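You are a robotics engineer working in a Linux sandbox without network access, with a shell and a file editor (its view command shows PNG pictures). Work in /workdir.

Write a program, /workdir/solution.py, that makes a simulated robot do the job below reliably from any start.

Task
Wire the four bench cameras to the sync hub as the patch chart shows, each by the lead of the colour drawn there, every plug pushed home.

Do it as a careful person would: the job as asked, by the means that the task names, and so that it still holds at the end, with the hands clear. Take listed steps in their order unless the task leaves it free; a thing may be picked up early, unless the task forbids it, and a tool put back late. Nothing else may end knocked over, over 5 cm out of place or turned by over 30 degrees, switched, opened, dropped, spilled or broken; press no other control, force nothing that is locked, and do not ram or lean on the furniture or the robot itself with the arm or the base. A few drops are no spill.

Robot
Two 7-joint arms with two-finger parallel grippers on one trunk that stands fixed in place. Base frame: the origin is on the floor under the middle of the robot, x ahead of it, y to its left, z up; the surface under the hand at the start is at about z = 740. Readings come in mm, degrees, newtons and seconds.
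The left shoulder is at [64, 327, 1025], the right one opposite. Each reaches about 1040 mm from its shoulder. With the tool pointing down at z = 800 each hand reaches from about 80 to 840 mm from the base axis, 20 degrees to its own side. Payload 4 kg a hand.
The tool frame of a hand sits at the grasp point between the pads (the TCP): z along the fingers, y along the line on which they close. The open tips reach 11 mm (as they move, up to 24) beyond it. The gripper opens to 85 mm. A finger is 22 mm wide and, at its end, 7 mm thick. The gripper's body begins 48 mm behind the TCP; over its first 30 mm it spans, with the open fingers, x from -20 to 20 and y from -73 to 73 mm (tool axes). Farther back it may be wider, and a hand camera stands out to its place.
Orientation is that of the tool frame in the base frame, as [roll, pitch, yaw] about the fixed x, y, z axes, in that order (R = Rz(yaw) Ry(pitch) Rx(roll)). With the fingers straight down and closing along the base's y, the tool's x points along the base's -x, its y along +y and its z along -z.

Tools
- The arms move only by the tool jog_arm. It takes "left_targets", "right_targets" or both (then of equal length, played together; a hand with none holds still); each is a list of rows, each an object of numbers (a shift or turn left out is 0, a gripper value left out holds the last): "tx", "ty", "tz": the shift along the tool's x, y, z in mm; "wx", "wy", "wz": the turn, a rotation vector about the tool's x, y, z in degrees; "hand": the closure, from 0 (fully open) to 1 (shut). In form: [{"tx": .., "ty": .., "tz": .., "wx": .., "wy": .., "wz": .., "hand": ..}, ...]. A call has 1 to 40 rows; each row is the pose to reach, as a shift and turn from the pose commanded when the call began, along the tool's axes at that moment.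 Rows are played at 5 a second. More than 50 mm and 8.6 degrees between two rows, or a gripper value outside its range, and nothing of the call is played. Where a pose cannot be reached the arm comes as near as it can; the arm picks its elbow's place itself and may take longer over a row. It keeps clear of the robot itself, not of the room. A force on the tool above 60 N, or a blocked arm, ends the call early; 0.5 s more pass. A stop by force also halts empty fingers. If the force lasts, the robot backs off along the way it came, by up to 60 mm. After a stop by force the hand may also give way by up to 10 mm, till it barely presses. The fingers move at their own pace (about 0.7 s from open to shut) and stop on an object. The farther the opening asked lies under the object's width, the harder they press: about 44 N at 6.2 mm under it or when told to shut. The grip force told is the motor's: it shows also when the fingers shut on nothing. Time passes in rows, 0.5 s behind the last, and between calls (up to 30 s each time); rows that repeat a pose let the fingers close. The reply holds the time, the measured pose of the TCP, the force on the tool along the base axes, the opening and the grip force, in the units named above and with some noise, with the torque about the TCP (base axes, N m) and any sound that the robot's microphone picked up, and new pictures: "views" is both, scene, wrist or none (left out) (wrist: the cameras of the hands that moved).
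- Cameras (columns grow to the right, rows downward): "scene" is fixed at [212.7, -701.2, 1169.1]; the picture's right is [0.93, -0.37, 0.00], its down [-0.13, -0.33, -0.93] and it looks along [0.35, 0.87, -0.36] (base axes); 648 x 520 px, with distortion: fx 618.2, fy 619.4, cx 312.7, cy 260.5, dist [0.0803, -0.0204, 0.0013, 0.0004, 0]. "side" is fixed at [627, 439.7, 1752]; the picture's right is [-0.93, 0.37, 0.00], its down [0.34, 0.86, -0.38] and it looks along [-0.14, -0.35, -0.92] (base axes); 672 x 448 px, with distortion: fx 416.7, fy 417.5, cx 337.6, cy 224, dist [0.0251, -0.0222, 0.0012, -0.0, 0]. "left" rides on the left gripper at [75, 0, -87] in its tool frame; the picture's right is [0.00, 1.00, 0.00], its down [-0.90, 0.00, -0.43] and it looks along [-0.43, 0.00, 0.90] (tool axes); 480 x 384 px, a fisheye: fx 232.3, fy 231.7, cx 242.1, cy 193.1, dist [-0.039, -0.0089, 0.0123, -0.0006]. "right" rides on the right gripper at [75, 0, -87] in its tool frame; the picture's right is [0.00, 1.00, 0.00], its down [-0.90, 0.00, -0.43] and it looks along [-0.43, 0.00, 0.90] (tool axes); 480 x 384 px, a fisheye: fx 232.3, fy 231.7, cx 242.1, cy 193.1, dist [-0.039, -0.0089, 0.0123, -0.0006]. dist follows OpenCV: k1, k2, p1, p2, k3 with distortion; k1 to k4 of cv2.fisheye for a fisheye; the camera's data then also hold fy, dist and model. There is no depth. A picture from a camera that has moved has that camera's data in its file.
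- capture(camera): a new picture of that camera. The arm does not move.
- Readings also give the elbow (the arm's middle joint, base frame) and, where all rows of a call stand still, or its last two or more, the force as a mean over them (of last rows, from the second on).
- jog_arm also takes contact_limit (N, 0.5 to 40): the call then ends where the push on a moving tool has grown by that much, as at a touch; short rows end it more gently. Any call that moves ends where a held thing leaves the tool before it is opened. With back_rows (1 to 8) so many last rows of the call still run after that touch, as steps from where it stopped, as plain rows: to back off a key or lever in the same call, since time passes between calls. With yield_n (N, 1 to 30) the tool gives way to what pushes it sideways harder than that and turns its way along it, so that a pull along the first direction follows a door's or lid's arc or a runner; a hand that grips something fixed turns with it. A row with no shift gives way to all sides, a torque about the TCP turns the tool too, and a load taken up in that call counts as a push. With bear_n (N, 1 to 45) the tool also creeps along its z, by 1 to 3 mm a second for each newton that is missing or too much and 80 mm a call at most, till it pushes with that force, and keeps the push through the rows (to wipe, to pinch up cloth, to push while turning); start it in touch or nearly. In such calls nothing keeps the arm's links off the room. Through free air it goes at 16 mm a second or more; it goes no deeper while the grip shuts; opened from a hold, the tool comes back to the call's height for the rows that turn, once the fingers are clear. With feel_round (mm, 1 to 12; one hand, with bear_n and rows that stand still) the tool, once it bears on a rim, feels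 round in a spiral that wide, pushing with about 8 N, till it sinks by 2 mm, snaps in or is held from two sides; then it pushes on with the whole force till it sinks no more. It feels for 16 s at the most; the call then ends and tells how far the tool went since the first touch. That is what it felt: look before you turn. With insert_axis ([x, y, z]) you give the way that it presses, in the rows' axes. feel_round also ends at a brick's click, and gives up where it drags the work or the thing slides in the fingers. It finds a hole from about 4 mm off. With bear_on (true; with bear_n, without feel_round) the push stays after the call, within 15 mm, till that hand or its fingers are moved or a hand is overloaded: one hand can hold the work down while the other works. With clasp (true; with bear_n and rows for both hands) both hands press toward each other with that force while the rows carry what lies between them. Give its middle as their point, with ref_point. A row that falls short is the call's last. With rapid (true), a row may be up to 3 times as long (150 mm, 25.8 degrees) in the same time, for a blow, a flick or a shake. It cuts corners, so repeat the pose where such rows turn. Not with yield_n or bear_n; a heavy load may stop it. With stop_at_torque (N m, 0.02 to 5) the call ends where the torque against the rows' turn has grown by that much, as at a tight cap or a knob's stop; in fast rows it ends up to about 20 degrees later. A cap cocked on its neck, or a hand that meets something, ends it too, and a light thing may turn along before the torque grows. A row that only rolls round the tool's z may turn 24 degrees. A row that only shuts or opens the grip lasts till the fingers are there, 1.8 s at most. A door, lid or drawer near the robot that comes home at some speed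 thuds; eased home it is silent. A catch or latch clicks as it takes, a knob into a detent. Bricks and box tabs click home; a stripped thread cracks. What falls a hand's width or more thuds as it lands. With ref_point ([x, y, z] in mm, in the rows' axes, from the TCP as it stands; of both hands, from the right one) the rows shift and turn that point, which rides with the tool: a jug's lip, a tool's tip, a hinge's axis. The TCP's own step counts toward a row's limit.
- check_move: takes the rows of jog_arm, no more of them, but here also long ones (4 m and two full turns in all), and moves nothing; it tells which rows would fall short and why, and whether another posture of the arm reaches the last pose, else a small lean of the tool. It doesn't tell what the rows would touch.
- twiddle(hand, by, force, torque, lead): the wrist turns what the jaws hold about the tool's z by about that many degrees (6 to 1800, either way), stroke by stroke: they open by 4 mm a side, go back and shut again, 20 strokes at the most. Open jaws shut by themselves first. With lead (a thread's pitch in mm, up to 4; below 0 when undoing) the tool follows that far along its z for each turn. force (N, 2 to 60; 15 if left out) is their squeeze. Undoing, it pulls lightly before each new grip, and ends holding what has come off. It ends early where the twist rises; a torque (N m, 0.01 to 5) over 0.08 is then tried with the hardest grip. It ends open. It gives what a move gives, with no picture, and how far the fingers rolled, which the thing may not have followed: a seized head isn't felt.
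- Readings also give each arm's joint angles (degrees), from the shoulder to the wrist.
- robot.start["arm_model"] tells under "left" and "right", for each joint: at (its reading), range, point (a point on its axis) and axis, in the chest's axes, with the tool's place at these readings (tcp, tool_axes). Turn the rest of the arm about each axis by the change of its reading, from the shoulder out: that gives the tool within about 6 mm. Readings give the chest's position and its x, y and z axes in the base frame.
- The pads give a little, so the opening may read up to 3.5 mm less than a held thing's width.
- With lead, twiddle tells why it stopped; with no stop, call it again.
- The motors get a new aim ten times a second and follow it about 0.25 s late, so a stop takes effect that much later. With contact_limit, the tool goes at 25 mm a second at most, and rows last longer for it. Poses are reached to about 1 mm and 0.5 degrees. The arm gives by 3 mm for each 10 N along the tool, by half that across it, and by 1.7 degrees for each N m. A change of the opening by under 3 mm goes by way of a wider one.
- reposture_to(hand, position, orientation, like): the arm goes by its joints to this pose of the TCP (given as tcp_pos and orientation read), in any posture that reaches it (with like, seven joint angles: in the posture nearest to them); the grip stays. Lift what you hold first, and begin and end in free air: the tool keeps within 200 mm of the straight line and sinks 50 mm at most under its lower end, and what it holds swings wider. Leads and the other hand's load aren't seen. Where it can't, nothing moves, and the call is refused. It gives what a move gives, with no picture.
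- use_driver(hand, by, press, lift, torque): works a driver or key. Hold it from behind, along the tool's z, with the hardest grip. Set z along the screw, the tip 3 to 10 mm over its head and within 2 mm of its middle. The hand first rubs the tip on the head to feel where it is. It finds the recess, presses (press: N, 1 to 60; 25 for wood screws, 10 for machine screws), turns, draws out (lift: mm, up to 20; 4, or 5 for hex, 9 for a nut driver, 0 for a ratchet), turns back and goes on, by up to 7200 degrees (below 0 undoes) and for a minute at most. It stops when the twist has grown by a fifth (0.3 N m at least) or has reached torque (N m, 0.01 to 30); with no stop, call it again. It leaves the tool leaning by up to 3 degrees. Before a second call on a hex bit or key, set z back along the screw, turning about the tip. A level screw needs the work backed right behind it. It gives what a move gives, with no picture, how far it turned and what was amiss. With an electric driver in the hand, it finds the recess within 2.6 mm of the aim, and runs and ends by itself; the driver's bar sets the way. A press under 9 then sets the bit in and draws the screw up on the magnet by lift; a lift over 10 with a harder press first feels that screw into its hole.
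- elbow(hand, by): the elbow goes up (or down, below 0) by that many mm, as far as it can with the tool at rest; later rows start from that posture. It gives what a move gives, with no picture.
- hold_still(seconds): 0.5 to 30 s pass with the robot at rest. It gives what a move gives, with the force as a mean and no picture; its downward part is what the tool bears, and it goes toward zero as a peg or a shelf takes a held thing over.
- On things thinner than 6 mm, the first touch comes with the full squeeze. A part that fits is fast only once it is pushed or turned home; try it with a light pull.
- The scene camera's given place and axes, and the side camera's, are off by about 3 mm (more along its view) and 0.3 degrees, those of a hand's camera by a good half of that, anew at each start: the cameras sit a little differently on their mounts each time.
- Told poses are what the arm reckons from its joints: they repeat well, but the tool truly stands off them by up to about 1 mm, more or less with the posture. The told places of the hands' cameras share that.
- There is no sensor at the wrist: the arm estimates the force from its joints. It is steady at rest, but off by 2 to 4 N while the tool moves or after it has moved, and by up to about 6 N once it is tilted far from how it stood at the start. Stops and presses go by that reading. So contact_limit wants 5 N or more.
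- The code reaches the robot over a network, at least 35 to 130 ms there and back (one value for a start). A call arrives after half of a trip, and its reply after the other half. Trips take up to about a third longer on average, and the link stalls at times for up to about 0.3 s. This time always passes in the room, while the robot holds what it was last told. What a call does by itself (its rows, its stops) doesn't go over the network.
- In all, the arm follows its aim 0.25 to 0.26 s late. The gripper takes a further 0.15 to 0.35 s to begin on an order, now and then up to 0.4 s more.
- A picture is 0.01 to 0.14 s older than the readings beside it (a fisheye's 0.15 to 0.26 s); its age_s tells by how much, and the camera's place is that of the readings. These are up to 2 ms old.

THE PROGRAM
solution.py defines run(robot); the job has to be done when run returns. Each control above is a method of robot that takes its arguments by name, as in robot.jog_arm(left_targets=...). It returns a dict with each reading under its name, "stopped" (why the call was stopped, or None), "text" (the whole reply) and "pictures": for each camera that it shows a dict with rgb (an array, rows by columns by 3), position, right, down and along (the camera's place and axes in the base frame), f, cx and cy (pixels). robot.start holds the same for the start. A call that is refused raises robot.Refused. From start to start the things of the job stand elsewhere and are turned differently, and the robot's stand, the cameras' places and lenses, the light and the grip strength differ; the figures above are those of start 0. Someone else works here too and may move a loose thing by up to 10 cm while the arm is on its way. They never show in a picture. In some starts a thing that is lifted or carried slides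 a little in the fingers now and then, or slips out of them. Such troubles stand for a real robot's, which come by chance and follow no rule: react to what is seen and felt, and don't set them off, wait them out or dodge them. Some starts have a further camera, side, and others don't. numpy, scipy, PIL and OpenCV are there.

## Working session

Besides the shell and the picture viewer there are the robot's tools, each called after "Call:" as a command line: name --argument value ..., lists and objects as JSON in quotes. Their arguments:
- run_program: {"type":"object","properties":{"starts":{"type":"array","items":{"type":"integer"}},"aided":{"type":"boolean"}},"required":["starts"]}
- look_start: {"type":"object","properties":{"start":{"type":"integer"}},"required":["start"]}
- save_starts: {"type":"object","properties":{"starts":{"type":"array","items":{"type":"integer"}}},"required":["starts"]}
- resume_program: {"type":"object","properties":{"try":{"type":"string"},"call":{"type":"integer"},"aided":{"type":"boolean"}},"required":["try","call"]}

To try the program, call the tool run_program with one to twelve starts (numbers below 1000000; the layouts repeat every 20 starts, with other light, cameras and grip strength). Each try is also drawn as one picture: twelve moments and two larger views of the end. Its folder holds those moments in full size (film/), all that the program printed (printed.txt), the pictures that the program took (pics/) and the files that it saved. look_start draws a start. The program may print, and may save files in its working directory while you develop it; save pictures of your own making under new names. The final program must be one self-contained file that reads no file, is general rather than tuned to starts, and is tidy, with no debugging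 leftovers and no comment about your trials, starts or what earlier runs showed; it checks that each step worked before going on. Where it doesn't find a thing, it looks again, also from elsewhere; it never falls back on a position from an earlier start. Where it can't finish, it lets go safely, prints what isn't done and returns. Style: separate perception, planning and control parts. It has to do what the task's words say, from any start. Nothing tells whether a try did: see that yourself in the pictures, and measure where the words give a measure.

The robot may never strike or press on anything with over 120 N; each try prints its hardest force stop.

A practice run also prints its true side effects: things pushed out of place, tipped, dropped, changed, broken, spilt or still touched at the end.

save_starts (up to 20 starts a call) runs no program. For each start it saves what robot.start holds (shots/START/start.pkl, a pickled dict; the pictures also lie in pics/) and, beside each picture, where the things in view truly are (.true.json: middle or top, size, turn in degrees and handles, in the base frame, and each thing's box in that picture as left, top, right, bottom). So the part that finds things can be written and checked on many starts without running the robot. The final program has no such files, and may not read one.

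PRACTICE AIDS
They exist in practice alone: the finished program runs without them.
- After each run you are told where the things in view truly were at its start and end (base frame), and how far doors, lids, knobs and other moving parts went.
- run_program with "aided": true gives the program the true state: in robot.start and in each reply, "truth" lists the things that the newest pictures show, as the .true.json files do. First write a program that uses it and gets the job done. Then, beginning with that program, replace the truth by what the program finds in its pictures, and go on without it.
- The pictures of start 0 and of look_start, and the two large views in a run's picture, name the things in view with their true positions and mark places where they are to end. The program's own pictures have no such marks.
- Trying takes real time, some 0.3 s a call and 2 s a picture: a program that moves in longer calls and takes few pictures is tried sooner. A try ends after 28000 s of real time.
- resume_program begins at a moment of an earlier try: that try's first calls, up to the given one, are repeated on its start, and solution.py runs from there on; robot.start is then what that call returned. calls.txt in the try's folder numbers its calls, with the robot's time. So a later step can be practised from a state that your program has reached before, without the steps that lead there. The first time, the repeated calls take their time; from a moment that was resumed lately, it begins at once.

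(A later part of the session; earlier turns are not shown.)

```bash
cd /workdir && wc -l parts/*.py && cat parts/65_order.py
```

```text
  115 parts/10_geometry.py
  156 parts/20_view.py
  175 parts/30_fixtures.py
  110 parts/40_calib.py
  213 parts/50_leads.py
   84 parts/60_plan.py
  301 parts/65_order.py
   78 parts/67_tug.py
  121 parts/70_arm.py
  201 parts/75_hand.py
  310 parts/80_job.py
 1864 total


# ======================================================================================
# Planning: the order of the moves
# ======================================================================================

CABLE_LENGTH = 440.0  # between the boots
MAX_SPAN = 405.0  # plugs farther apart than this drag each other
LEFT, RIGHT = 0, 1
COURSE_POINTS = 32


def resting_place(end, spot, other, limit):
    """A plug's place at a spot, headed as its cable would turn it, to the nearest 15 degrees."""
    outward = 1 if end == LEFT else -1
    dx, dy = (spot[0] - other[0]) * outward, (spot[1] - other[1]) * outward
    yaw = math.degrees(math.atan2(-dx, dy)) + outward * 0.27 * max(math.hypot(dx, dy) - 200, 0)
    return (*spot, 15 * round(max(-limit, min(yaw, limit)) / 15))


@dataclass(frozen=True)
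class Lead:
    """For a lead's left and right plug: its socket, its place and whether it is in that socket.

    The left plug gets the left socket, so that the cable neither twists nor loops.
    """

    colour: str
    sockets: tuple
    places: tuple
    seated: tuple

    def after(self, end, place, seated):
        """The lead once a plug is at a place; the cable turns the other plug if that is loose."""
        other, other_seated = self.places[1 - end], self.seated[1 - end]
        if not other_seated:
            other = resting_place(1 - end, other[:2], place, 75)
        order = 1 if end == LEFT else -1
        return replace(self, places=(place, other)[::order], seated=(seated, other_seated)[::order])

    def allows(self, end, place):
        """Whether one plug can go to a place while the other stays where it is."""
        other = self.places[1 - end]
        in_order = (place[1] - other[1]) * (1 if end == LEFT else -1) > 30
        return in_order and 70 < math.dist(place[:2], other[:2]) < MAX_SPAN


@dataclass(frozen=True)
class Move:
    """A hand takes one end of a lead to its socket, or else lays it down at a spot."""

    colour: str
    end: int
    side: str
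    grip: Grip
    spot: tuple
    socket: str


def along_plugs(places, distances):
    """Points, as x + iy, at so many mm ahead of the fronts of plugs at places."""
    places = np.asarray(places, float)
    return places[..., :1] + 1j * places[..., 1:2] + np.exp(1j * np.radians(places[..., 2:])) * distances


def lead_courses(places):
    """Points, as x + iy, along leads that bend as little as they can between their two plugs."""
    places = np.asarray(places, float)
    plugs = along_plugs(places, np.linspace(NOSE_LENGTH, -BODY_LENGTH - BOOT_LENGTH, 4))
    first, last = np.radians(places[:, LEFT, 2:]), np.radians(places[:, RIGHT, 2:])
    share = (np.arange(COURSE_POINTS - 8) + 0.5) / (COURSE_POINTS - 8)
    bends = np.sin(np.pi * np.outer([1, 2], share))
    heading = first + np.pi + (last - first + np.pi) * share
    for _ in range(10):
        steps = np.exp(1j * heading) * CABLE_LENGTH / len(share)
        miss = plugs[:, RIGHT, -1:] - plugs[:, LEFT, -1:] - steps.sum(axis=1, keepdims=True)
        effect = 1j * steps @ bends.T
        normal = (effect[:, :, None].conj() * effect[:, None]).real + 1000 * np.eye(2)
        amounts = np.linalg.solve(normal, (effect.conj() * miss).real[..., None])[..., 0]
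        heading = heading + np.clip(amounts, -0.5, 0.5) @ bends
    return np.hstack([plugs[:, LEFT], plugs[:, LEFT, -1:] + steps.cumsum(axis=1), plugs[:, RIGHT]])


def likely_cover(courses, middles):
    """From 0 to 1: how likely leads along courses lie in the way of taking plugs."""
    return np.clip((44 - np.abs(courses - middles).min(axis=-1, initial=np.inf)) / 30, 0, 1)


def interleaving(first, second):
    """1 or -1 where the plugs of two leads alternate along the bench, by which lead begins; else 0."""
    a, b, c, d = (place[1] for place in (*first, *second))
    return (a > c > b > d) - (c > a > d > b)


@dataclass
class Outlook:
    """The bench after some moves.

    cover[lead, end, other] tells how another lead hides a plug; stack holds the colours of the
    leads that were moved, the latest first, which is how they lie on one another.
    """

    leads: tuple
    courses: np.ndarray
    cover: np.ndarray
    stack: tuple
    moves: tuple = ()
    cost: float = 0.0
    estimate: float = 0.0

    def above(self, lead):
        """The indices of the leads that were moved later than a lead."""
        later = list(itertools.takewhile(lambda colour: colour != lead.colour, self.stack))
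        return [index for index, other in enumerate(self.leads) if other.colour in later]


def stacked(colour, stack):
    return (colour, *(other for other in stack if other != colour))


class Planner:
    """Searches for few moves that seat all plugs without burying, dragging or hooking a lead.

    A plug that no one hand can take to its socket is first laid down where the other reaches it,
    and one that lies where another lead is to run is first moved aside.
    """

    BEAM, SPOTS_KEPT = 60, 3
    MOST_LAID_DOWN = 3  # moves in a row that seat no plug
    SPOTS = list(itertools.product((-70, -110, -150, -190, -230), range(-416, 417, 32)))
    TILT_COSTS = {15: 0.0, 5: 0.15, -5: 0.3, -15: 0.4}
    COVER_COST, DRAG_COST, HOOK_COST, SWEEP_COST = 3.0, 1.5, 4.0, 0.3
    ASIDE_COST, WAIT_COST, WAY_COST = 0.8, 0.4, 1 / 600

    def __init__(self, reaches, bench, sockets):
        """sockets gives, by name, each socket's place and the sides that know it closely."""
        self.reaches, self.bench, self.sockets = reaches, bench, sockets
        self.setbacks, self.times_moved = Counter(), Counter()
        self.stack = ()

    def note_moved(self, move):
        self.stack = stacked(move.colour, self.stack)
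        self.times_moved[move.colour, move.end] += 1

    def note_setback(self, move):
        self.setbacks[move.colour, move.end, move.side, move.grip.tilt] += 1

    @lru_cache(maxsize=None)
    def _grips(self, place, askews=(0,), height=BODY_HEIGHT / 2):
        """The grips with which the hands reach a plug at a place, by (side, tilt)."""
        plug, found = self.bench.plug_at(place, height), {}
        for (side, reach), tilt, askew in itertools.product(self.reaches.items(), self.TILT_COSTS, askews):
            if (side, tilt) in found or reach.sign * place[1] < -ZONE or (tilt < 0 and place[0] > -70):
                continue
            grip = Grip(tilt, askew * reach.sign)
            if reach.reaches(self.bench.frame, grip.on(plug), grip.on(plug).moved(HOVER * UP)):
                found[side, tilt] = grip
        return found

    @lru_cache(maxsize=None)
    def _ways(self, start, spot=None, socket=None):
        """The sides and grips that take a plug from a place to a spot or into a socket."""
        if socket:
            place, sides = self.sockets[socket]
            ends = [way for way in self._grips(place, height=SOCKET_HEIGHT) if way[0] in sides]
        else:
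            ends = self._grips(spot)
        return [(side, grip) for (side, tilt), grip in self._grips(start, (0, 10, 20, -20)).items()
                if (side, tilt) in ends]

    def _goals(self, lead):
        return [self.sockets[name][0] for name in lead.sockets]

    @lru_cache(maxsize=None)
    def _cost_left(self, lead):
        """About what it takes to seat the rest of a lead, were no other lead in the way."""
        loose, goals = [end for end in (LEFT, RIGHT) if not lead.seated[end]], self._goals(lead)
        direct = [end for end in loose if self._ways(lead.places[end], socket=lead.sockets[end])]
        ready = len(loose) < 2 or any(lead.allows(end, goals[end]) for end in direct)
        way = sum(math.dist(lead.places[end][:2], goals[end][:2]) for end in loose)
        return len(loose) + 2.2 * max(len(loose) - len(direct), not ready) + self.WAY_COST * way

    def _options(self, lead, end):
        """Each move of one plug, with the lead after it and its own cost."""
        def way_cost(way):
            side, grip = way
            setbacks = self.setbacks[lead.colour, end, side, grip.tilt]
            return self.TILT_COSTS[grip.tilt] + 0.01 * abs(grip.askew) + 0.4 * setbacks

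        targets = [(self._goals(lead)[end], lead.sockets[end])]
        targets += [(resting_place(end, spot, lead.places[1 - end], 45), None) for spot in self.SPOTS]
        options = []
        for place, socket in targets:
            spot, length = None if socket else place, math.dist(lead.places[end][:2], place[:2])
            allowed = (lead.allows(end, place) or lead.seated[1 - end]) if socket else (
                lead.allows(end, place) and length > 45)
            ways = self._ways(lead.places[end], spot, socket) if allowed else []
            if ways:
                way, after = min(ways, key=way_cost), lead.after(end, place, bool(socket))
                span = math.dist(*(place[:2] for place in after.places))
                cost = 1 + way_cost(way) + self.WAY_COST * length + max(span - 320, 0) / 200
                cost += self.ASIDE_COST * bool(spot) * (1 + self.times_moved[lead.colour, end])
                options.append((Move(lead.colour, end, *way, spot, socket), after, cost))
        return options

    def _hooked(self, lead, other):
        """Whether two leads' plugs alternate the other way round than they will at last."""
        return interleaving(lead.places, other.places) not in (0, interleaving(self._goals(lead), self._goals(other)))

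    def _snag_costs(self, outlook, index, end, afters):
        """The cost of sweeping a lead over loose plugs, drawing it from under others and hooking them."""
        lead, others = outlook.leads[index], outlook.leads[:index] + outlook.leads[index + 1:]
        loose = np.array([place[1] for other in others for place, seated in zip(other.places, other.seated)
                          if not seated])
        goals = np.array([after.places[end][1] for after in afters])[:, None]
        costs = self.SWEEP_COST * ((loose > lead.places[end][1]) != (loose > goals)).sum(axis=1)
        for k in outlook.above(lead):
            other = outlook.leads[k]
            touching = np.abs(outlook.courses[index, :, None] - outlook.courses[k]).min() < 14
            costs += self.DRAG_COST * (touching and not all(other.seated))
            costs += self.HOOK_COST * self._hooked(lead, other)
        if all(afters[0].seated):
            costs[0] += self.HOOK_COST * sum(self._hooked(afters[0], other) for other in others)
        return costs

    def _waiting(self, outlook, index):
        """How many other leads have a plug that was laid down and is still loose."""
        moved = {*self.times_moved, *((move.colour, move.end) for move in outlook.moves)}
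        return sum(any((lead.colour, end) in moved and not lead.seated[end] for end in (LEFT, RIGHT))
                   for k, lead in enumerate(outlook.leads) if k != index)

    def _followers(self, outlook, index, end, options, courses):
        """The outlooks after the most promising moves of one plug."""
        moves, afters, costs = zip(*options)
        middles = along_plugs([lead.places for lead in outlook.leads], -BODY_LENGTH / 2)
        moved = along_plugs([after.places[end] for after in afters], -BODY_LENGTH / 2)
        cover = np.repeat(outlook.cover[None], len(moves), axis=0)
        staying = 1 - np.abs(moved - middles[index, end])[:, None] / 150
        cover[:, :, :, index] = np.maximum(likely_cover(courses[:, None, None], middles),
                                           staying * outlook.cover[:, :, index])
        cover[:, index, end] = likely_cover(outlook.courses, moved[:, None])
        cover[:, index, :, index] = 0
        seated = np.repeat([[lead.seated for lead in outlook.leads]], len(moves), axis=0)
        seated[:, index] = [after.seated for after in afters]
        cover[seated] = 0

        overhang = np.maximum(-BENCH_DEPTH - courses.real.min(axis=1), 0) / 100
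        costs = (outlook.cost + np.array(costs) + overhang + self._snag_costs(outlook, index, end, afters)
                 + self.COVER_COST * outlook.cover[index, end].max() + self.WAIT_COST * self._waiting(outlook, index))
        others = sum(self._cost_left(lead) for k, lead in enumerate(outlook.leads) if k != index)
        lasting = np.where(seated.all(axis=2), 1.0, 0.4)[:, None, None]
        estimates = (costs + list(map(self._cost_left, afters)) + others
                     + self.COVER_COST * (cover * lasting).max(axis=3).sum(axis=(1, 2)))
        stack = stacked(moves[0].colour, outlook.stack)
        for k in {0, *np.argsort(estimates)[:self.SPOTS_KEPT]}:
            leads, all_courses = list(outlook.leads), outlook.courses.copy()
            leads[index], all_courses[index] = afters[k], courses[k]
            yield Outlook(tuple(leads), all_courses, cover[k], stack, outlook.moves + (moves[k],),
                          costs[k], estimates[k])

    def _varied(self, outlooks):
        """The most promising outlooks, with only a few that have moved the same plugs."""
        groups = {}
        for outlook in sorted(outlooks, key=lambda o: o.estimate):
            group = groups.setdefault(frozenset((m.colour, m.end, m.socket) for m in outlook.moves), {})
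            if len(group) < 2:
                group.setdefault(outlook.leads, outlook)
        kept = [outlook for group in groups.values() for outlook in group.values()]
        return sorted(kept, key=lambda o: o.estimate)[:self.BEAM]

    def refuge(self, move, lead, other_courses):
        """A clear spot where the hand that makes a move can lay the plug down if that move fails."""
        place = lead.places[move.end]
        spots = [place] + [option.spot for option, _, _ in self._options(lead, move.end)
                           if option.spot and (move.side, move.grip.tilt) in self._grips(option.spot)]
        middles = along_plugs(spots, -BODY_LENGTH / 2)
        costs = (self.COVER_COST * likely_cover(other_courses, middles[:, None]).max(axis=1, initial=0)
                 + np.abs(middles - middles[0])[:, 0] / 150)
        return spots[costs.argmin()]

    def plan(self, leads, courses, cover):
        """The moves of the best plan found, which may stop short of the whole job."""
        @lru_cache(maxsize=None)
        def options(lead, end):
            found = self._options(lead, end)
            return found and (found, lead_courses([after.places for _, after, _ in found]))

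        best = Outlook(tuple(leads), courses, cover, self.stack)
        beam = [best]
        while beam:
            one_more_seated = []
            for _ in range(1 + self.MOST_LAID_DOWN):
                followers = [follower for outlook in beam for index, lead in enumerate(outlook.leads)
                             for end in (LEFT, RIGHT) if not lead.seated[end] and options(lead, end)
                             for follower in self._followers(outlook, index, end, *options(lead, end))]
                one_more_seated += [f for f in followers if f.moves[-1].socket]
                beam = self._varied([f for f in followers if f.moves[-1].spot])
            beam = self._varied(one_more_seated)
            best = beam[0] if beam else best
        self.best = best
        return best.moves
```

```bash
cd /workdir && cat parts/80_job.py
```

```text
# ======================================================================================
# Control: the job
# ======================================================================================


class Station:
    """Both hands at the bench; one works while the other waits high up on its own side."""

    def __init__(self, robot):
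        self.hands = {side: Hand(robot, side) for side in SIDES}
        self.hub = None

    def vantage(self, hand, back, out, up, tilt=0.0, yaw=0.0):
        """The tool pose that puts a hand's camera so far before, beside and above the hub's ports."""
        return tool_for_camera(self.hub.world([-back, out * hand.sign, up]), self.hub.yaw + yaw * hand.sign, tilt)

    def waiting_pose(self, hand):
        return self.vantage(hand, 200, 300, 330)

    def park(self, *hands):
        for hand in hands:
            if hand.pose.gap(self.waiting_pose(hand))[0] > 5:
                hand.move(self.waiting_pose(hand), rest=2)
                hand.unwind()

    def use(self, side):
        self.park(*(hand for hand in self.hands.values() if hand.side != side))
        return self.hands[side]

    def look(self, side, *vantage, opening=None):
        hand = self.use(side)
        return hand.look_from(self.vantage(hand, *vantage), opening)

    def leave(self):
        """Lay down whatever is still held, and take both hands clear."""
        if self.hub:
            bench = BenchMap(self.hub)
            for hand in self.hands.values():
                hand.let_go((-110, bench.cell(hand.pose).imag, 0))
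            self.park(*self.hands.values())

    def heard(self, sound):
        return sum(hand.heard[sound] for hand in self.hands.values())


class Survey:
    """Finds the hub, the cameras and the chart's wiring, looking from more places if it must."""

    def __init__(self, station):
        self.station = station

    @staticmethod
    def _look_until(what, rounds, find):
        views = []
        for new_views in rounds:
            views += new_views
            for some in (new_views, views):
                found = find(some)
                if found:
                    return found
        raise Stuck(f"{what} could not be made out")

    def find_hub(self):
        def find(views):
            score, hub = hub_pattern().search(views, Pose.level([640, 0, SOCKET_Z]), 220, 360,
                                              (-12, -6, 0, 6, 12))[0]
            return score > 0.5 and hub

        hands = sorted(self.station.hands.values(), key=lambda hand: hand.sign * hand.pose.p[1])
        rounds = ([hand.look_from(tool_for_camera([x, y * hand.sign, z], 0, tilt), FULL_OPENING) for hand in hands]
                  for x, y, z, tilt in ((350, 170, 1080, 28), (420, 140, 1020, 25), (330, 260, 1020, 25)))
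        return self._look_until("the hub", rounds, find)

    def _sides(self):
        """The sides, beginning with the one whose hand can make room for the other."""
        return sorted(SIDES, key=lambda side: SIDES[side] * self.station.hub.p[1])

    def find_cameras(self):
        def find(views):
            found = camera_pattern().search(views, self.station.hub, 30, 420, (0,), count=len(LETTERS))
            if len(found) < len(LETTERS) or found[-1][0] < 0.4:
                return None
            poses = [Pose.level(pose.p, self.station.hub.yaw) for _, pose in found]
            cameras, worst = assign_letters(views, poses, camera_pattern)
            return worst > 0.3 and cameras

        rounds = ([self.station.look(side, *vantage) for side in self._sides() for vantage in vantages]
                  for vantages in ([(190, 230, 190, 20)], [(170, 310, 140, 15), (170, 170, 140, 15)]))
        return self._look_until("the cameras", rounds, find)

    def read_wiring(self):
        def find(views):
            around = Pose.level(self.station.hub.world([220, 0, CHART_Z - SOCKET_Z]), self.station.hub.yaw)
            score, chart = chart_pattern().search(views, around, 100, 200, np.arange(-24, 25, 8))[0]
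            return score > 0.55 and read_chart(views, chart)

        rounds = ([self.station.look(side, *vantage)]
                  for vantage in ((130, 130, 330, 58, -5), (110, 60, 300, 62), (170, 150, 320, 55, -10))
                  for side in self._sides()[::-1])
        return self._look_until("the chart", rounds, find)

    def calibrate(self, side, cameras):
        """Let a hand look closely at the hub and at the cameras on its side."""
        station, hand = self.station, self.station.hands[side]
        outs = {letter: hand.sign * station.hub.local(pose.p)[1] for letter, pose in cameras.items()}
        own = {letter: cameras[letter] for letter in sorted(cameras, key=outs.get, reverse=True) if outs[letter] > 0}
        for back, up in ((165, 105), (150, 125)):
            vantages = [(back, outs[letter], up, 15) for letter in own]
            vantages += [(back, 15, up, 15), (back - 25, -15, up + 45, 8, 25)]
            hand.calibration.views += [station.look(side, *vantage) for vantage in vantages]
            if hand.calibration.fit({"hub": station.hub, **own}) < 0.3 and set(own) <= set(hand.calibration.fixtures):
                return
        raise Stuck(f"the sockets could not be made out with the {side} hand")

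    def run(self):
        """Returns the wiring, as {letter: (colour, port)}."""
        for hand in self.station.hands.values():
            hand.unwind()
        self.station.hub = self.find_hub()
        self.station.use(self._sides()[1])
        cameras = self.find_cameras()
        wiring = self.read_wiring()
        for side in self._sides()[::-1]:
            self.calibrate(side, cameras)
        self.station.hub = self.station.hands["left"].calibration.fixtures["hub"]
        return wiring


@dataclass
class Find:
    """What the pictures show of a lead: which of its sockets it is in, its loose plugs, its cells."""

    seated: dict
    loose: list
    cells: np.ndarray

    @property
    def whole(self):
        return len(self.seated) + len(self.loose) == 2 and len(self.cells) > 0


class Job:
    """Looks at the bench, plans, makes the plan's first move, and so on till all plugs are home."""

    MOST_MOVES = 60
    VANTAGES = ((200, 300, 330), (190, 90, 230), (240, 380, 230), (290, 200, 260))

    def __init__(self, station, wiring):
        self.station, self.hands = station, station.hands
        self.bench = BenchMap(station.hub)
        self.sockets, self.known = {}, {}
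        for letter, (colour, port) in wiring.items():
            for name in (letter, str(port)):
                sides = [side for side, hand in self.hands.items() if hand.socket(name)]
                self.known[name] = (self.bench.place(self.hands[sides[0]].socket(name)), sides)
            self.sockets[colour] = tuple(sorted((letter, str(port)), key=lambda name: -self._socket_y(name)))
        reaches = {side: hand.reach for side, hand in self.hands.items()}
        self.planner, self.tug_planner = Planner(reaches, self.bench, self.known), TugPlanner(reaches, self.bench)
        self.views, self.finds = [], {}
        self.home = set()
        self.failed_picks = Counter()
        self.pops = 0  # how often a plug had been heard to come out before the last inspection

    def undone(self):
        return [f"the {colour} lead to {'camera' if name in LETTERS else 'port'} {name}"
                for colour, names in self.sockets.items() for name in names if name not in self.home]

    def _socket_y(self, name):
        return self.known[name][0][1]

    def _find(self, colour):
        sockets = {name: self.hands[self.known[name][1][0]].socket(name) for name in self.sockets[colour]}
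        seated = {name: pose for name, pose in sockets.items() if shows_plug(self.views, colour, pose)}
        found = distinct_plugs([plug for view in self.views if len(seated) < 2
                                for plug in find_plugs(view, colour, self.bench, seated.values())])
        return Find(seated, [pose for _, pose in found[:2 - len(seated)]],
                    lead_cells(self.views, colour, self.bench, seated.values()))

    def _look_at_bench(self):
        """Find the leads, looking from more places while a plug doesn't show."""
        self.views, self.finds = [], {}
        self.station.park(*self.hands.values())
        for vantage in self.VANTAGES:
            self.views += [self.station.look(side, *vantage) for side in SIDES]
            for colour in self.sockets:
                if colour not in self.finds or not self.finds[colour].whole:
                    self.finds[colour] = self._find(colour)
            if all(find.whole for find in self.finds.values()):
                break
        self.home &= {name for find in self.finds.values() for name in find.seated}

    def _lead(self, colour):
        find, names = self.finds[colour], self.sockets[colour]
        leftward = sum(pose.R[:, 1] for pose in find.loose) + self.bench.frame.R[:, 1]
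        loose = sorted(find.loose, key=lambda pose: pose.p @ leftward)
        places = [self.known[name][0] if name in find.seated else self.bench.place(loose.pop()) for name in names]
        return Lead(colour, names, tuple(places), tuple(name in find.seated for name in names))

    def _cover(self, leads):
        """How each lead covers the others' loose plugs."""
        cover = np.zeros((len(leads), 2, len(leads)))
        for index, end, other in np.ndindex(cover.shape):
            if other != index and not leads[index].seated[end]:
                plug = self.bench.plug_at(leads[index].places[end])
                view = min(self.views, key=lambda v: np.linalg.norm(v.pose.p - plug.p))
                cover[index, end, other] = plug_cover(view, leads[other].colour, plug)
        return cover

    def _obstacles(self):
        return Obstacles(self.bench, map(self._socket_y, LETTERS),
                         [self._socket_y(name) for find in self.finds.values() for name in find.seated])

    def _tug(self, colour, place=None):
        """Draw a plug at a place, or one that doesn't show, into the open; returns whether that was tried."""
        find = self.finds[colour]
        if not len(find.cells):
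            return False
        ends = [self.bench.cell(pose) for pose in (*find.seated.values(), *find.loose)]
        front = complex(*place[:2]) if place else far_end(find.cells, (ends or [np.median(find.cells)])[0])
        others = np.concatenate([other.cells for other in self.finds.values() if other is not find])
        tug = self.tug_planner.plan(colour, find.cells, along_cable(find.cells, front), others,
                                    ends[:len(find.seated)], self._obstacles())
        if tug:
            self.failed_picks[colour, LEFT] = self.failed_picks[colour, RIGHT] = 0
            hand = self.station.use(tug.side)
            try:
                hand.tug(tug)
            except Setback as setback:
                print(f"Setback: {setback}.")
                hand.withdraw()
        return bool(tug)

    def _make(self, move, lead, other_courses):
        hand, plug = self.station.use(move.side), (move.colour, move.end)
        self.failed_picks[plug] += 1
        try:
            hand.pick(lead.colour, self.bench.plug_at(lead.places[move.end]), move.grip,
                      self.finds[lead.colour].seated.values(), self._obstacles())
            self.failed_picks[plug] = 0
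            self.planner.note_moved(move)
            if move.socket:
                hand.plug_in(hand.socket(move.socket))
                self.home.add(move.socket)
            else:
                hand.put_down(move.spot)
        except Setback as setback:
            print(f"Setback: {setback}.")
            self.planner.note_setback(move)
            hand.let_go(self.planner.refuge(move, lead, other_courses))

    def _advance(self):
        """Free a plug that doesn't show or can't be taken, or else make the best move."""
        if any(self._tug(colour) for colour, find in self.finds.items() if not find.whole):
            return
        colours = [colour for colour, find in self.finds.items() if find.whole]
        leads = [self._lead(colour) for colour in colours]
        courses = np.array([spread_over(self.finds[colour].cells, COURSE_POINTS) for colour in colours])
        moves = self.planner.plan(leads, courses, self._cover(leads)) if leads else ()
        planned = {(move.colour, move.end) for move in moves if move.socket}
        for lead, end in itertools.product(leads, (LEFT, RIGHT)):
            plug = lead.colour, end
            hindered = not lead.seated[end] and (plug not in planned or self.failed_picks[plug] > 1)
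            if hindered and self._tug(lead.colour, lead.places[end]):
                return
        if not moves:
            raise Stuck("no plug that is still loose is in sight and in reach")
        index = colours.index(moves[0].colour)
        self._make(moves[0], leads[index], np.delete(courses, index, axis=0))

    def _inspect(self):
        """Look closely at every plug in its socket, and push home any that isn't."""
        self.home.clear()
        doubted, self.pops = self.station.heard("pop") > self.pops, self.station.heard("pop")
        for side, hand in self.hands.items():
            for colour, name in ((colour, name) for colour, names in self.sockets.items() for name in names):
                out = hand.sign * self._socket_y(name)
                if out > 0:
                    try:
                        hand.see_home(colour, hand.socket(name),
                                      self.station.look(side, 150, out, 165, 15, opening=2 * Hand.RELEASE), doubted)
                        self.home.add(name)
                    except Setback as setback:
                        print(f"Setback: {setback}.")
                        hand.withdraw()

    def run(self):
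        for _ in range(self.MOST_MOVES):
            self._look_at_bench()
            if any(len(find.seated) < 2 for find in self.finds.values()):
                self._advance()
                continue
            self._inspect()
            if not self.undone():
                return
        raise Stuck("too many moves have failed")


def run(robot):
    station, job = Station(robot), None
    try:
        job = Job(station, Survey(station).run())
        job.run()
    except (Stuck, robot.Refused) as reason:
        print(f"Giving up: {reason}.")
    finally:
        station.leave()
    undone = job.undone() if job else ["all four leads"]
    print("Not done: " + ", ".join(undone) + "." if undone else "All four cameras are wired as the chart shows.")
```

```bash
cd /workdir && cat parts/50_leads.py parts/60_plan.py parts/67_tug.py
```

```text
# ======================================================================================
# Perception: the leads
# ======================================================================================


def plug_pieces():
    """Convex pieces of a plug's coloured part: body, boot and the start of the cable."""
    angles = np.radians(np.arange(0, 360, 30))
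    ring = np.stack([0 * angles, np.cos(angles), np.sin(angles)], axis=1)

    def cone(x0, r0, x1, r1):
        return np.vstack([ring * r0 + [x0, 0, 0], ring * r1 + [x1, 0, 0]])

    half, bevel = np.array([BODY_LENGTH, BODY_WIDTH, BODY_HEIGHT]) / 2, 1.0
    body = np.vstack([box_corners(*[(-h, h) for h in half - bevel * (1 - axis)]) for axis in np.eye(3)])
    end = -BODY_LENGTH - BOOT_LENGTH
    return [body - [half[0], 0, 0], cone(-BODY_LENGTH, 4.8, end, 3.0),
            cone(end, CABLE_RADIUS, end - 8, CABLE_RADIUS)]


PLUG_PIECES = plug_pieces()
PLUG_FRONT = Edges.of([([0, -4, BODY_HEIGHT / 2], [0, 4, BODY_HEIGHT / 2], [-1, 0, 0])], 1.0)


def plug_distance(view, pose, pixels, pieces=None):
    """How many pixels lie between each pixel and a plug's outline; below zero inside it."""
    distances = []
    for piece in pieces or PLUG_PIECES:
        corners = view.project(pose.world(piece))
        hull = corners[cv2.convexHull(corners.astype(np.float32), returnPoints=False)[:, 0]]
        normals = unit(np.roll(hull, -1, axis=0) - hull)[:, ::-1] * [1, -1]
        distances.append((pixels @ normals.T - (hull * normals).sum(axis=1)).max(axis=-1))
    return np.min(distances, axis=0)


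def plug_window(view, pose, rim):
    """The pixels of a box that holds a plug with a rim of so many mm, and that rim in pixels."""
    corners = view.project(pose.world(np.vstack(PLUG_PIECES)))
    rim = max(2.0, rim * view.focal[0] / np.linalg.norm(pose.p - view.pose.p))
    low, high = np.floor(corners.min(axis=0) - rim), np.ceil(corners.max(axis=0) + rim)
    return np.stack(np.meshgrid(np.arange(low[0], high[0] + 1), np.arange(low[1], high[1] + 1)), axis=-1), rim


def match_plug(view, mask, pose, slack=0):
    """How well a colour mask fills a plug's outline and leaves its rim free, at best within so
    many pixels; returns that and the shift in pixels."""
    pixels, rim = plug_window(view, pose, 5.0)
    distance = plug_distance(view, pose, pixels)
    inside, around = distance < 0, (distance > 0.5) & (distance < rim + 0.5)
    weights = (inside / max(inside.sum(), 1) - around / around.sum()).astype(np.float32)
    size = np.array(weights.shape[::-1]) + 2 * slack
    window = cv2.warpAffine(mask, np.c_[np.eye(2), slack - pixels[0, 0]], tuple(size))
    _, score, _, place = cv2.minMaxLoc(cv2.matchTemplate(window, weights, cv2.TM_CCORR))
    return score, np.array(place, float) - slack


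def shows_plug(views, colour, pose):
    """Whether a picture shows a plug of a colour at about a pose."""
    return any(match_plug(view, view.mask(colour) * view.clear, pose.shifted(x=x), 1)[0] > 0.4
               for view in views for x in (0, -6) if np.linalg.norm(view.pose.p - pose.p) < 560)


def fit_plug(view, colour, pose_of, values, stiffness=0.02):
    """Adjust the values that give a plug's pose till its outline fits the picture.

    Returns the values and how well the two then overlap, from 0 to 1.
    """
    mask, first = view.mask(colour), np.array(values, float)
    open_to_view = view.inside * (view.other_leads(colour) < 0.15)
    fitted = np.r_[first, 0.0]
    for _ in range(2):
        pose = pose_of(fitted[:-1])
        pixels, rim = plug_window(view, pose, 4.0)
        near = plug_distance(view, pose, pixels, PLUG_PIECES[:2]) < rim
        pixels = pixels[near & (view.read(open_to_view, pixels) > 0.5)]
        if len(pixels) < 0.5 * near.sum():
            return first, 0.0
        seen = view.read(mask, pixels)

        def cover(v):
            return 0.5 - 0.5 * np.tanh((plug_distance(view, pose_of(v[:-1]), pixels) - v[-1]) / 0.9)

        fitted = least_squares(lambda v: np.r_[cover(v) - seen, (v[:-1] - first) * stiffness, v[-1]],
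                               fitted, loss="soft_l1", f_scale=0.3, ftol=1e-4).x
    drawn = cover(fitted)
    return fitted[:-1], float(np.minimum(drawn, seen).sum() / np.maximum(drawn, seen).sum())


def plug_advance(view, colour, pose):
    """How far ahead of a pose the picture shows a plug's front edge; None if it shows none."""
    edge = Sighting(view, view.chroma(colour), PLUG_FRONT, pose, 10)
    if edge.share < 0.6:
        return None
    here, ahead = np.median(edge.misses(pose)), np.median(edge.misses(pose.shifted(x=1)))
    return float(here / (here - ahead))


def along_strip(view, mask, pose, xs, half_width, height=0.0):
    """For places along a plug's axis, how many mm of a mask show within so far to its sides."""
    x, y = np.meshgrid(xs, np.arange(-half_width, half_width + 1))
    return view.sample(mask, pose.world(np.stack([x, y, 0 * x + height], axis=-1)))[0].sum(axis=0)


def plug_cover(view, colour, pose):
    """From 0 to 1: how much of a colour lies where the fingers would take a plug."""
    area = along_strip(view, view.mask(colour), pose, np.arange(-36, 12), 17).sum()
    return float(np.clip((area - 20) / 80, 0, 1))


def leads_across(view, colour, pose, half_width):
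    """The places along a plug's body and nose where another lead shows so near to its axis."""
    xs = np.arange(-BODY_LENGTH - 1, NOSE_LENGTH)
    return xs[along_strip(view, view.other_leads(colour), pose, xs, half_width, BODY_HEIGHT / 2 + CABLE_RADIUS) > 1.5]


class BenchMap:
    """The part of the table in front of the fixtures; a place on it is (x, y, yaw) from the hub."""

    STEP = 2.0

    def __init__(self, hub):
        self.frame = Pose.level([*hub.p[:2], hub.p[2] - SOCKET_HEIGHT], hub.yaw)
        self.cells = np.arange(-400, -1, self.STEP)[:, None] + 1j * np.arange(-590, 591, self.STEP)

    def place(self, pose):
        return tuple(map(round, [*self.frame.local(pose.p)[:2], wrap(pose.yaw - self.frame.yaw)]))

    def cell(self, pose):
        return complex(*self.frame.local(pose.p)[:2])

    def plug_at(self, place, height=BODY_HEIGHT / 2):
        return self.frame @ Pose.level([*place[:2], height], place[2])

    def points(self, height):
        return self.frame.world(np.stack(np.broadcast_arrays(self.cells.real, self.cells.imag, height), axis=-1))


def lead_cells(views, colour, bench, seated):
    """The bench's cells, as x + iy, that a lead lies over; it hangs down from its seated plugs."""
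    from_sockets = [np.abs(bench.cells - bench.cell(pose)) for pose in seated]
    nearest = np.min(from_sockets + [np.full(bench.cells.shape, np.inf)], axis=0)
    points = bench.points(np.interp(nearest, [55, 175], [SOCKET_HEIGHT, CABLE_RADIUS]))
    amounts, seen = np.array([view.sample(view.chroma(colour), points) for view in views]).swapaxes(0, 1)
    best = np.argmax(seen / [np.linalg.norm(points - view.pose.p, axis=-1) for view in views], axis=0)
    amount = np.choose(best, amounts * seen).astype(np.float32)
    pieces, _ = ndimage.label(ndimage.white_tophat(amount, 25) > 0.08, np.ones((3, 3)))
    return bench.cells[(pieces > 0) & (np.bincount(pieces.ravel())[pieces] > 30)]


def spread_over(cells, count):
    """So many of the cells, as far apart as can be."""
    chosen, distances = [], np.full(len(cells), np.inf)
    for _ in range(count):
        chosen.append(cells[distances.argmax()])
        distances = np.minimum(distances, np.abs(cells - chosen[-1]))
    return np.array(chosen)


def along_cable(cells, start):
    """How far each of a lead's cells lies along it from a point; infinite beyond a wide gap."""
    tree = cKDTree(np.c_[cells.real, cells.imag])
    return dijkstra(tree.sparse_distance_matrix(tree, 24.0).tocsr(), indices=np.abs(cells - start).argmin())


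def far_end(cells, start):
    """The cell that lies farthest along a lead from a point."""
    return cells[np.nan_to_num(along_cable(cells, start), posinf=0).argmax()]


def find_plugs(view, colour, bench, seated=()):
    """The plugs of one colour that lie on the table, as (score, pose), best first."""
    mask = view.mask(colour) * view.clear
    for pose in seated:
        pixels = view.project(pose.world(np.vstack(PLUG_PIECES)))
        cv2.fillConvexPoly(mask, cv2.convexHull(pixels.astype(np.int32)), 0.0)
    points = bench.points(BODY_HEIGHT / 2)
    thickness = ndimage.distance_transform_edt(view.read(mask, view.project(points)) > 0.5) * bench.STEP
    thickness *= np.linalg.norm(points - view.pose.p, axis=-1) < 560

    def cable_behind(pose):
        return np.minimum(along_strip(view, mask, pose, np.arange(-60, -32), 12, -3.0) / 2, 1).mean()

    found = []
    for _ in range(6):
        cell = np.unravel_index(thickness.argmax(), thickness.shape)
        if thickness[cell] < 5.0:
            break
        middle = points[cell]
        thickness[np.linalg.norm(points - middle, axis=-1) < 20] = 0
        slack = int(12 * view.focal[0] / np.linalg.norm(middle - view.pose.p)) + 1
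        poses = [Pose.level(middle, yaw).shifted(x=BODY_LENGTH / 2) for yaw in range(-180, 180, 12)]
        (score, shift), pose = max(((match_plug(view, mask, pose, slack), pose) for pose in poses),
                                   key=lambda trial: trial[0][0] + 0.3 * cable_behind(trial[1]))
        if score < 0.5:
            continue
        per_mm = view.project(middle + np.eye(3)[:2]) - view.project(middle)
        guess = [*(pose.p[:2] + np.linalg.solve(per_mm.T, shift)), pose.yaw]
        (x, y, yaw), overlap = fit_plug(view, colour, lambda v: Pose.level([*v[:2], middle[2]], v[2]), guess)
        if overlap > 0.7:
            found.append((overlap, Pose.level([x, y, middle[2]], yaw)))
    return distinct_plugs(found)


def distinct_plugs(found):
    """Of finds, as (score, pose), the best of each group that lies on one spot."""
    kept = []
    for score, pose in sorted(found, key=lambda f: -f[0]):
        middle = pose.shifted(x=-BODY_LENGTH / 2)
        if all(middle.gap(other.shifted(x=-BODY_LENGTH / 2))[0] > 14 for _, other in kept):
            kept.append((score, pose))
    return kept


# ======================================================================================
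# Planning: reach and grips
# ======================================================================================

ELBOW_ROOM = 530.0  # how far to the side of the hub an elbow may go
ZONE = 130.0  # how far beyond the hub's middle a hand may go
HOVER = 75.0  # how far above a plug a hand stops to look at it


class Reach:
    """Which tool poses an arm reaches with its elbow up, and how far out the elbow has to go."""

    def __init__(self, start, side):
        model = start["arm_model"][side]
        chest = Pose(np.array(start["chest position"], float), np.array(start["chest axes"], float).T)
        self.sign = SIDES[side]
        self.shoulder, elbow, wrist = chest.world(model["point"])[1::2]
        self.upper, self.fore = np.linalg.norm(elbow - self.shoulder), np.linalg.norm(wrist - elbow)
        self.hand = np.linalg.norm(chest.world(model["tcp"]) - wrist)

    def elbow_out(self, tool):
        """The least distance of the elbow to the arm's own side; infinite if out of reach."""
        wrist = tool.world([0, 0, -self.hand])
        length = np.linalg.norm(wrist - self.shoulder)
        if not 270 < length < self.upper + self.fore - 22:
            return np.inf
        axis = (wrist - self.shoulder) / length
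        along = (self.upper ** 2 - self.fore ** 2 + length ** 2) / (2 * length)
        up = unit(UP - axis * axis[2])
        swing = np.radians(np.arange(0, 71, 2.5))[:, None]
        elbows = self.shoulder + along * axis + np.sqrt(self.upper ** 2 - along ** 2) * (
            np.cos(swing) * up + np.sin(swing) * self.sign * np.cross(up, axis))
        forearm = unit(wrist - elbows) @ tool.R
        roll = np.degrees(np.arctan2(-self.sign * forearm[:, 1], -forearm[:, 0])) % 360
        within_limits = (roll > 10) & (roll < 220) & (forearm[:, 2] > np.cos(np.radians(110)))
        return (self.sign * elbows[within_limits, 1]).min(initial=np.inf)

    def reaches(self, hub, *tools):
        return all(self.elbow_out(tool) - self.sign * hub.p[1] < ELBOW_ROOM for tool in tools)


class Obstacles:
    """The fronts of the fixtures and the plugs in their sockets, for a hand that comes from above."""

    def __init__(self, bench, camera_ys, seated_ys):
        columns = [(0, y, 70) for y in range(-112, 113, 8)]
        columns += [(x, y + side, top) for y in camera_ys for side in range(-32, 33, 8)
                    for x, top in ((0, 62), (25, 142))]
        columns += [(x, y + side, 49) for y in seated_ys for side in (-7, 7) for x in range(-48, 0, 8)]
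        self.points = bench.frame.world([(x, y, z) for x, y, top in columns for z in range(top, 0, -10)])

    def clear_of(self, tool, opening):
        points = tool.local(self.points)
        depth = np.interp(points[:, 2], [-20, -5], [21, FINGER_WIDTH / 2 + 1])
        width = opening / 2 + np.interp(points[:, 2], [-48, -12, FINGER_REACH], [48, 28, FINGER_THICKNESS + 2])
        in_gripper = (np.abs(points[:, 0]) < depth) & (np.abs(points[:, 1]) < width)
        return not (in_gripper | (np.linalg.norm(points - CAMERA_IN_TOOL, axis=1) < 40)).any()


@dataclass(frozen=True)
class Grip:
    """How the fingers take a plug: leaning by tilt, and askew of it till they have closed."""

    tilt: float = 15.0
    askew: float = 0.0

    @property
    def tool(self):
        """The tool's pose in the frame of the held plug, with the tips just off the table."""
        sin, cos = np.sin(np.radians(self.tilt)), np.cos(np.radians(self.tilt))
        back = 3.0 + 0.15 * abs(15 - self.tilt) + FINGER_REACH * sin + FINGER_WIDTH / 2 * cos
        up = 1.5 + FINGER_REACH * cos + FINGER_WIDTH / 2 * abs(sin) - BODY_HEIGHT / 2
        return Pose(np.array([-back, 0, up]), tool_axes(0, self.tilt))

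    @property
    def opening(self):
        return 26.0 + 0.35 * abs(self.askew)

    def on(self, plug):
        """The tool's pose for taking a plug."""
        middle = plug.shifted(x=-BODY_LENGTH / 2)
        return Pose.level(middle.p, plug.yaw + self.askew).shifted(x=BODY_LENGTH / 2) @ self.tool


# ======================================================================================
# Planning: freeing a plug by its cable
# ======================================================================================


@dataclass
class Tug:
    """A hand takes a cable at one tool pose and draws it to another, so that its plug follows."""

    colour: str
    side: str
    start: Pose
    goal: Pose

    OPENING = 16.0


class TugPlanner:
    """Finds where to take a cable and where to draw it so that its plug comes to lie in the open."""

    PULLS = list(itertools.product((60, 90), (0, 30, -30, 60, -60, 90, -90), (0, 45, -45, 90, -90)))
    STIFF_LENGTH = 70.0  # a plug turns with the fingers if they hold its cable this near to its front

    def __init__(self, reaches, bench):
        self.reaches, self.bench = reaches, bench
        self.tried = []

    def _holds(self, cells, along, others, anchors):
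        """Straight bits of cable, as (cost, way from the plug's front, middle, direction away from it)."""
        for way in range(50, 330, 10):
            bit = np.abs(along - way) < 10
            if bit.sum() < 8:
                continue
            middle = cells[bit].mean()
            away = np.exp(1j * np.angle(((cells[bit] - middle) * (along[bit] - way)).sum()))
            on_table = middle.real > 8 - BENCH_DEPTH and all(abs(middle - anchor) > 140 for anchor in anchors)
            if on_table and np.abs(((cells[bit] - middle) / away).imag).max() < 7:
                room = np.abs(np.r_[others, cells[np.abs(along - way) > 40]] - middle).min(initial=np.inf)
                tries = sum(abs(middle - earlier) < 15 for earlier in self.tried)
                yield way / 120 + np.clip((22 - room) / 3, 0, 5) + tries, way, middle, away

    def _pulls(self, cells, along, others, anchors):
        """Each pull, as (cost, the fingers' first and last point, their heading, their turn)."""
        def astray(point, nearest, farthest):
            return max(point.real - nearest, farthest - point.real, abs(point.imag) - 430, 0) / 25

        for cost, way, middle, away in self._holds(cells, along, others, anchors):
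            for length, swing, spin in self.PULLS:
                goal = middle + length * away * np.exp(1j * np.radians(swing))
                taut = any(abs(goal - anchor) > CABLE_LENGTH + 30 - way for anchor in anchors)
                if taut or (spin and way > self.STIFF_LENGTH):
                    continue
                to_front = (cells[along.argmin()] - middle) * np.exp(1j * np.radians(spin))
                body = goal + to_front * (1 - BODY_LENGTH / 2 / abs(to_front))
                outcome = (3 * likely_cover(others, body) + astray(body, -70, -240) + astray(goal, -60, -300)
                           + max(abs(np.angle(to_front, deg=True)) - 45, 0) / 40)
                effort = length / 200 + abs(swing) * way / 4500 + abs(spin) / 150
                yield cost + outcome + effort, middle, goal, np.angle(away, deg=True), spin

    def _tool(self, point, yaw):
        place = self.bench.frame.world([point.real, point.imag, FINGER_REACH + 0.3])
        return Pose(place, tool_axes(self.bench.frame.yaw + yaw, 0))

    def plan(self, colour, cells, along, others, anchors, obstacles):
        """The best tug, or None; along tells how far each of the lead's cells lies from the plug."""
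        for _, first, last, heading, spin in sorted(self._pulls(cells, along, others, anchors), key=lambda p: p[0]):
            sides = sorted(SIDES, key=lambda side: -SIDES[side] * first.imag)
            for side, yaw in itertools.product(sides, sorted((wrap(heading), wrap(heading + 180)), key=abs)):
                tools = self._tool(first, yaw), self._tool(last, yaw + spin)
                if (max(abs(yaw), abs(yaw + spin)) <= 110
                        and min(SIDES[side] * first.imag, SIDES[side] * last.imag) > -ZONE
                        and all(obstacles.clear_of(tool, Tug.OPENING) for tool in tools)
                        and self.reaches[side].reaches(self.bench.frame, *tools, tools[0].moved(HOVER * UP))):
                    self.tried.append(first)
                    return Tug(colour, side, *tools)
        return None
```

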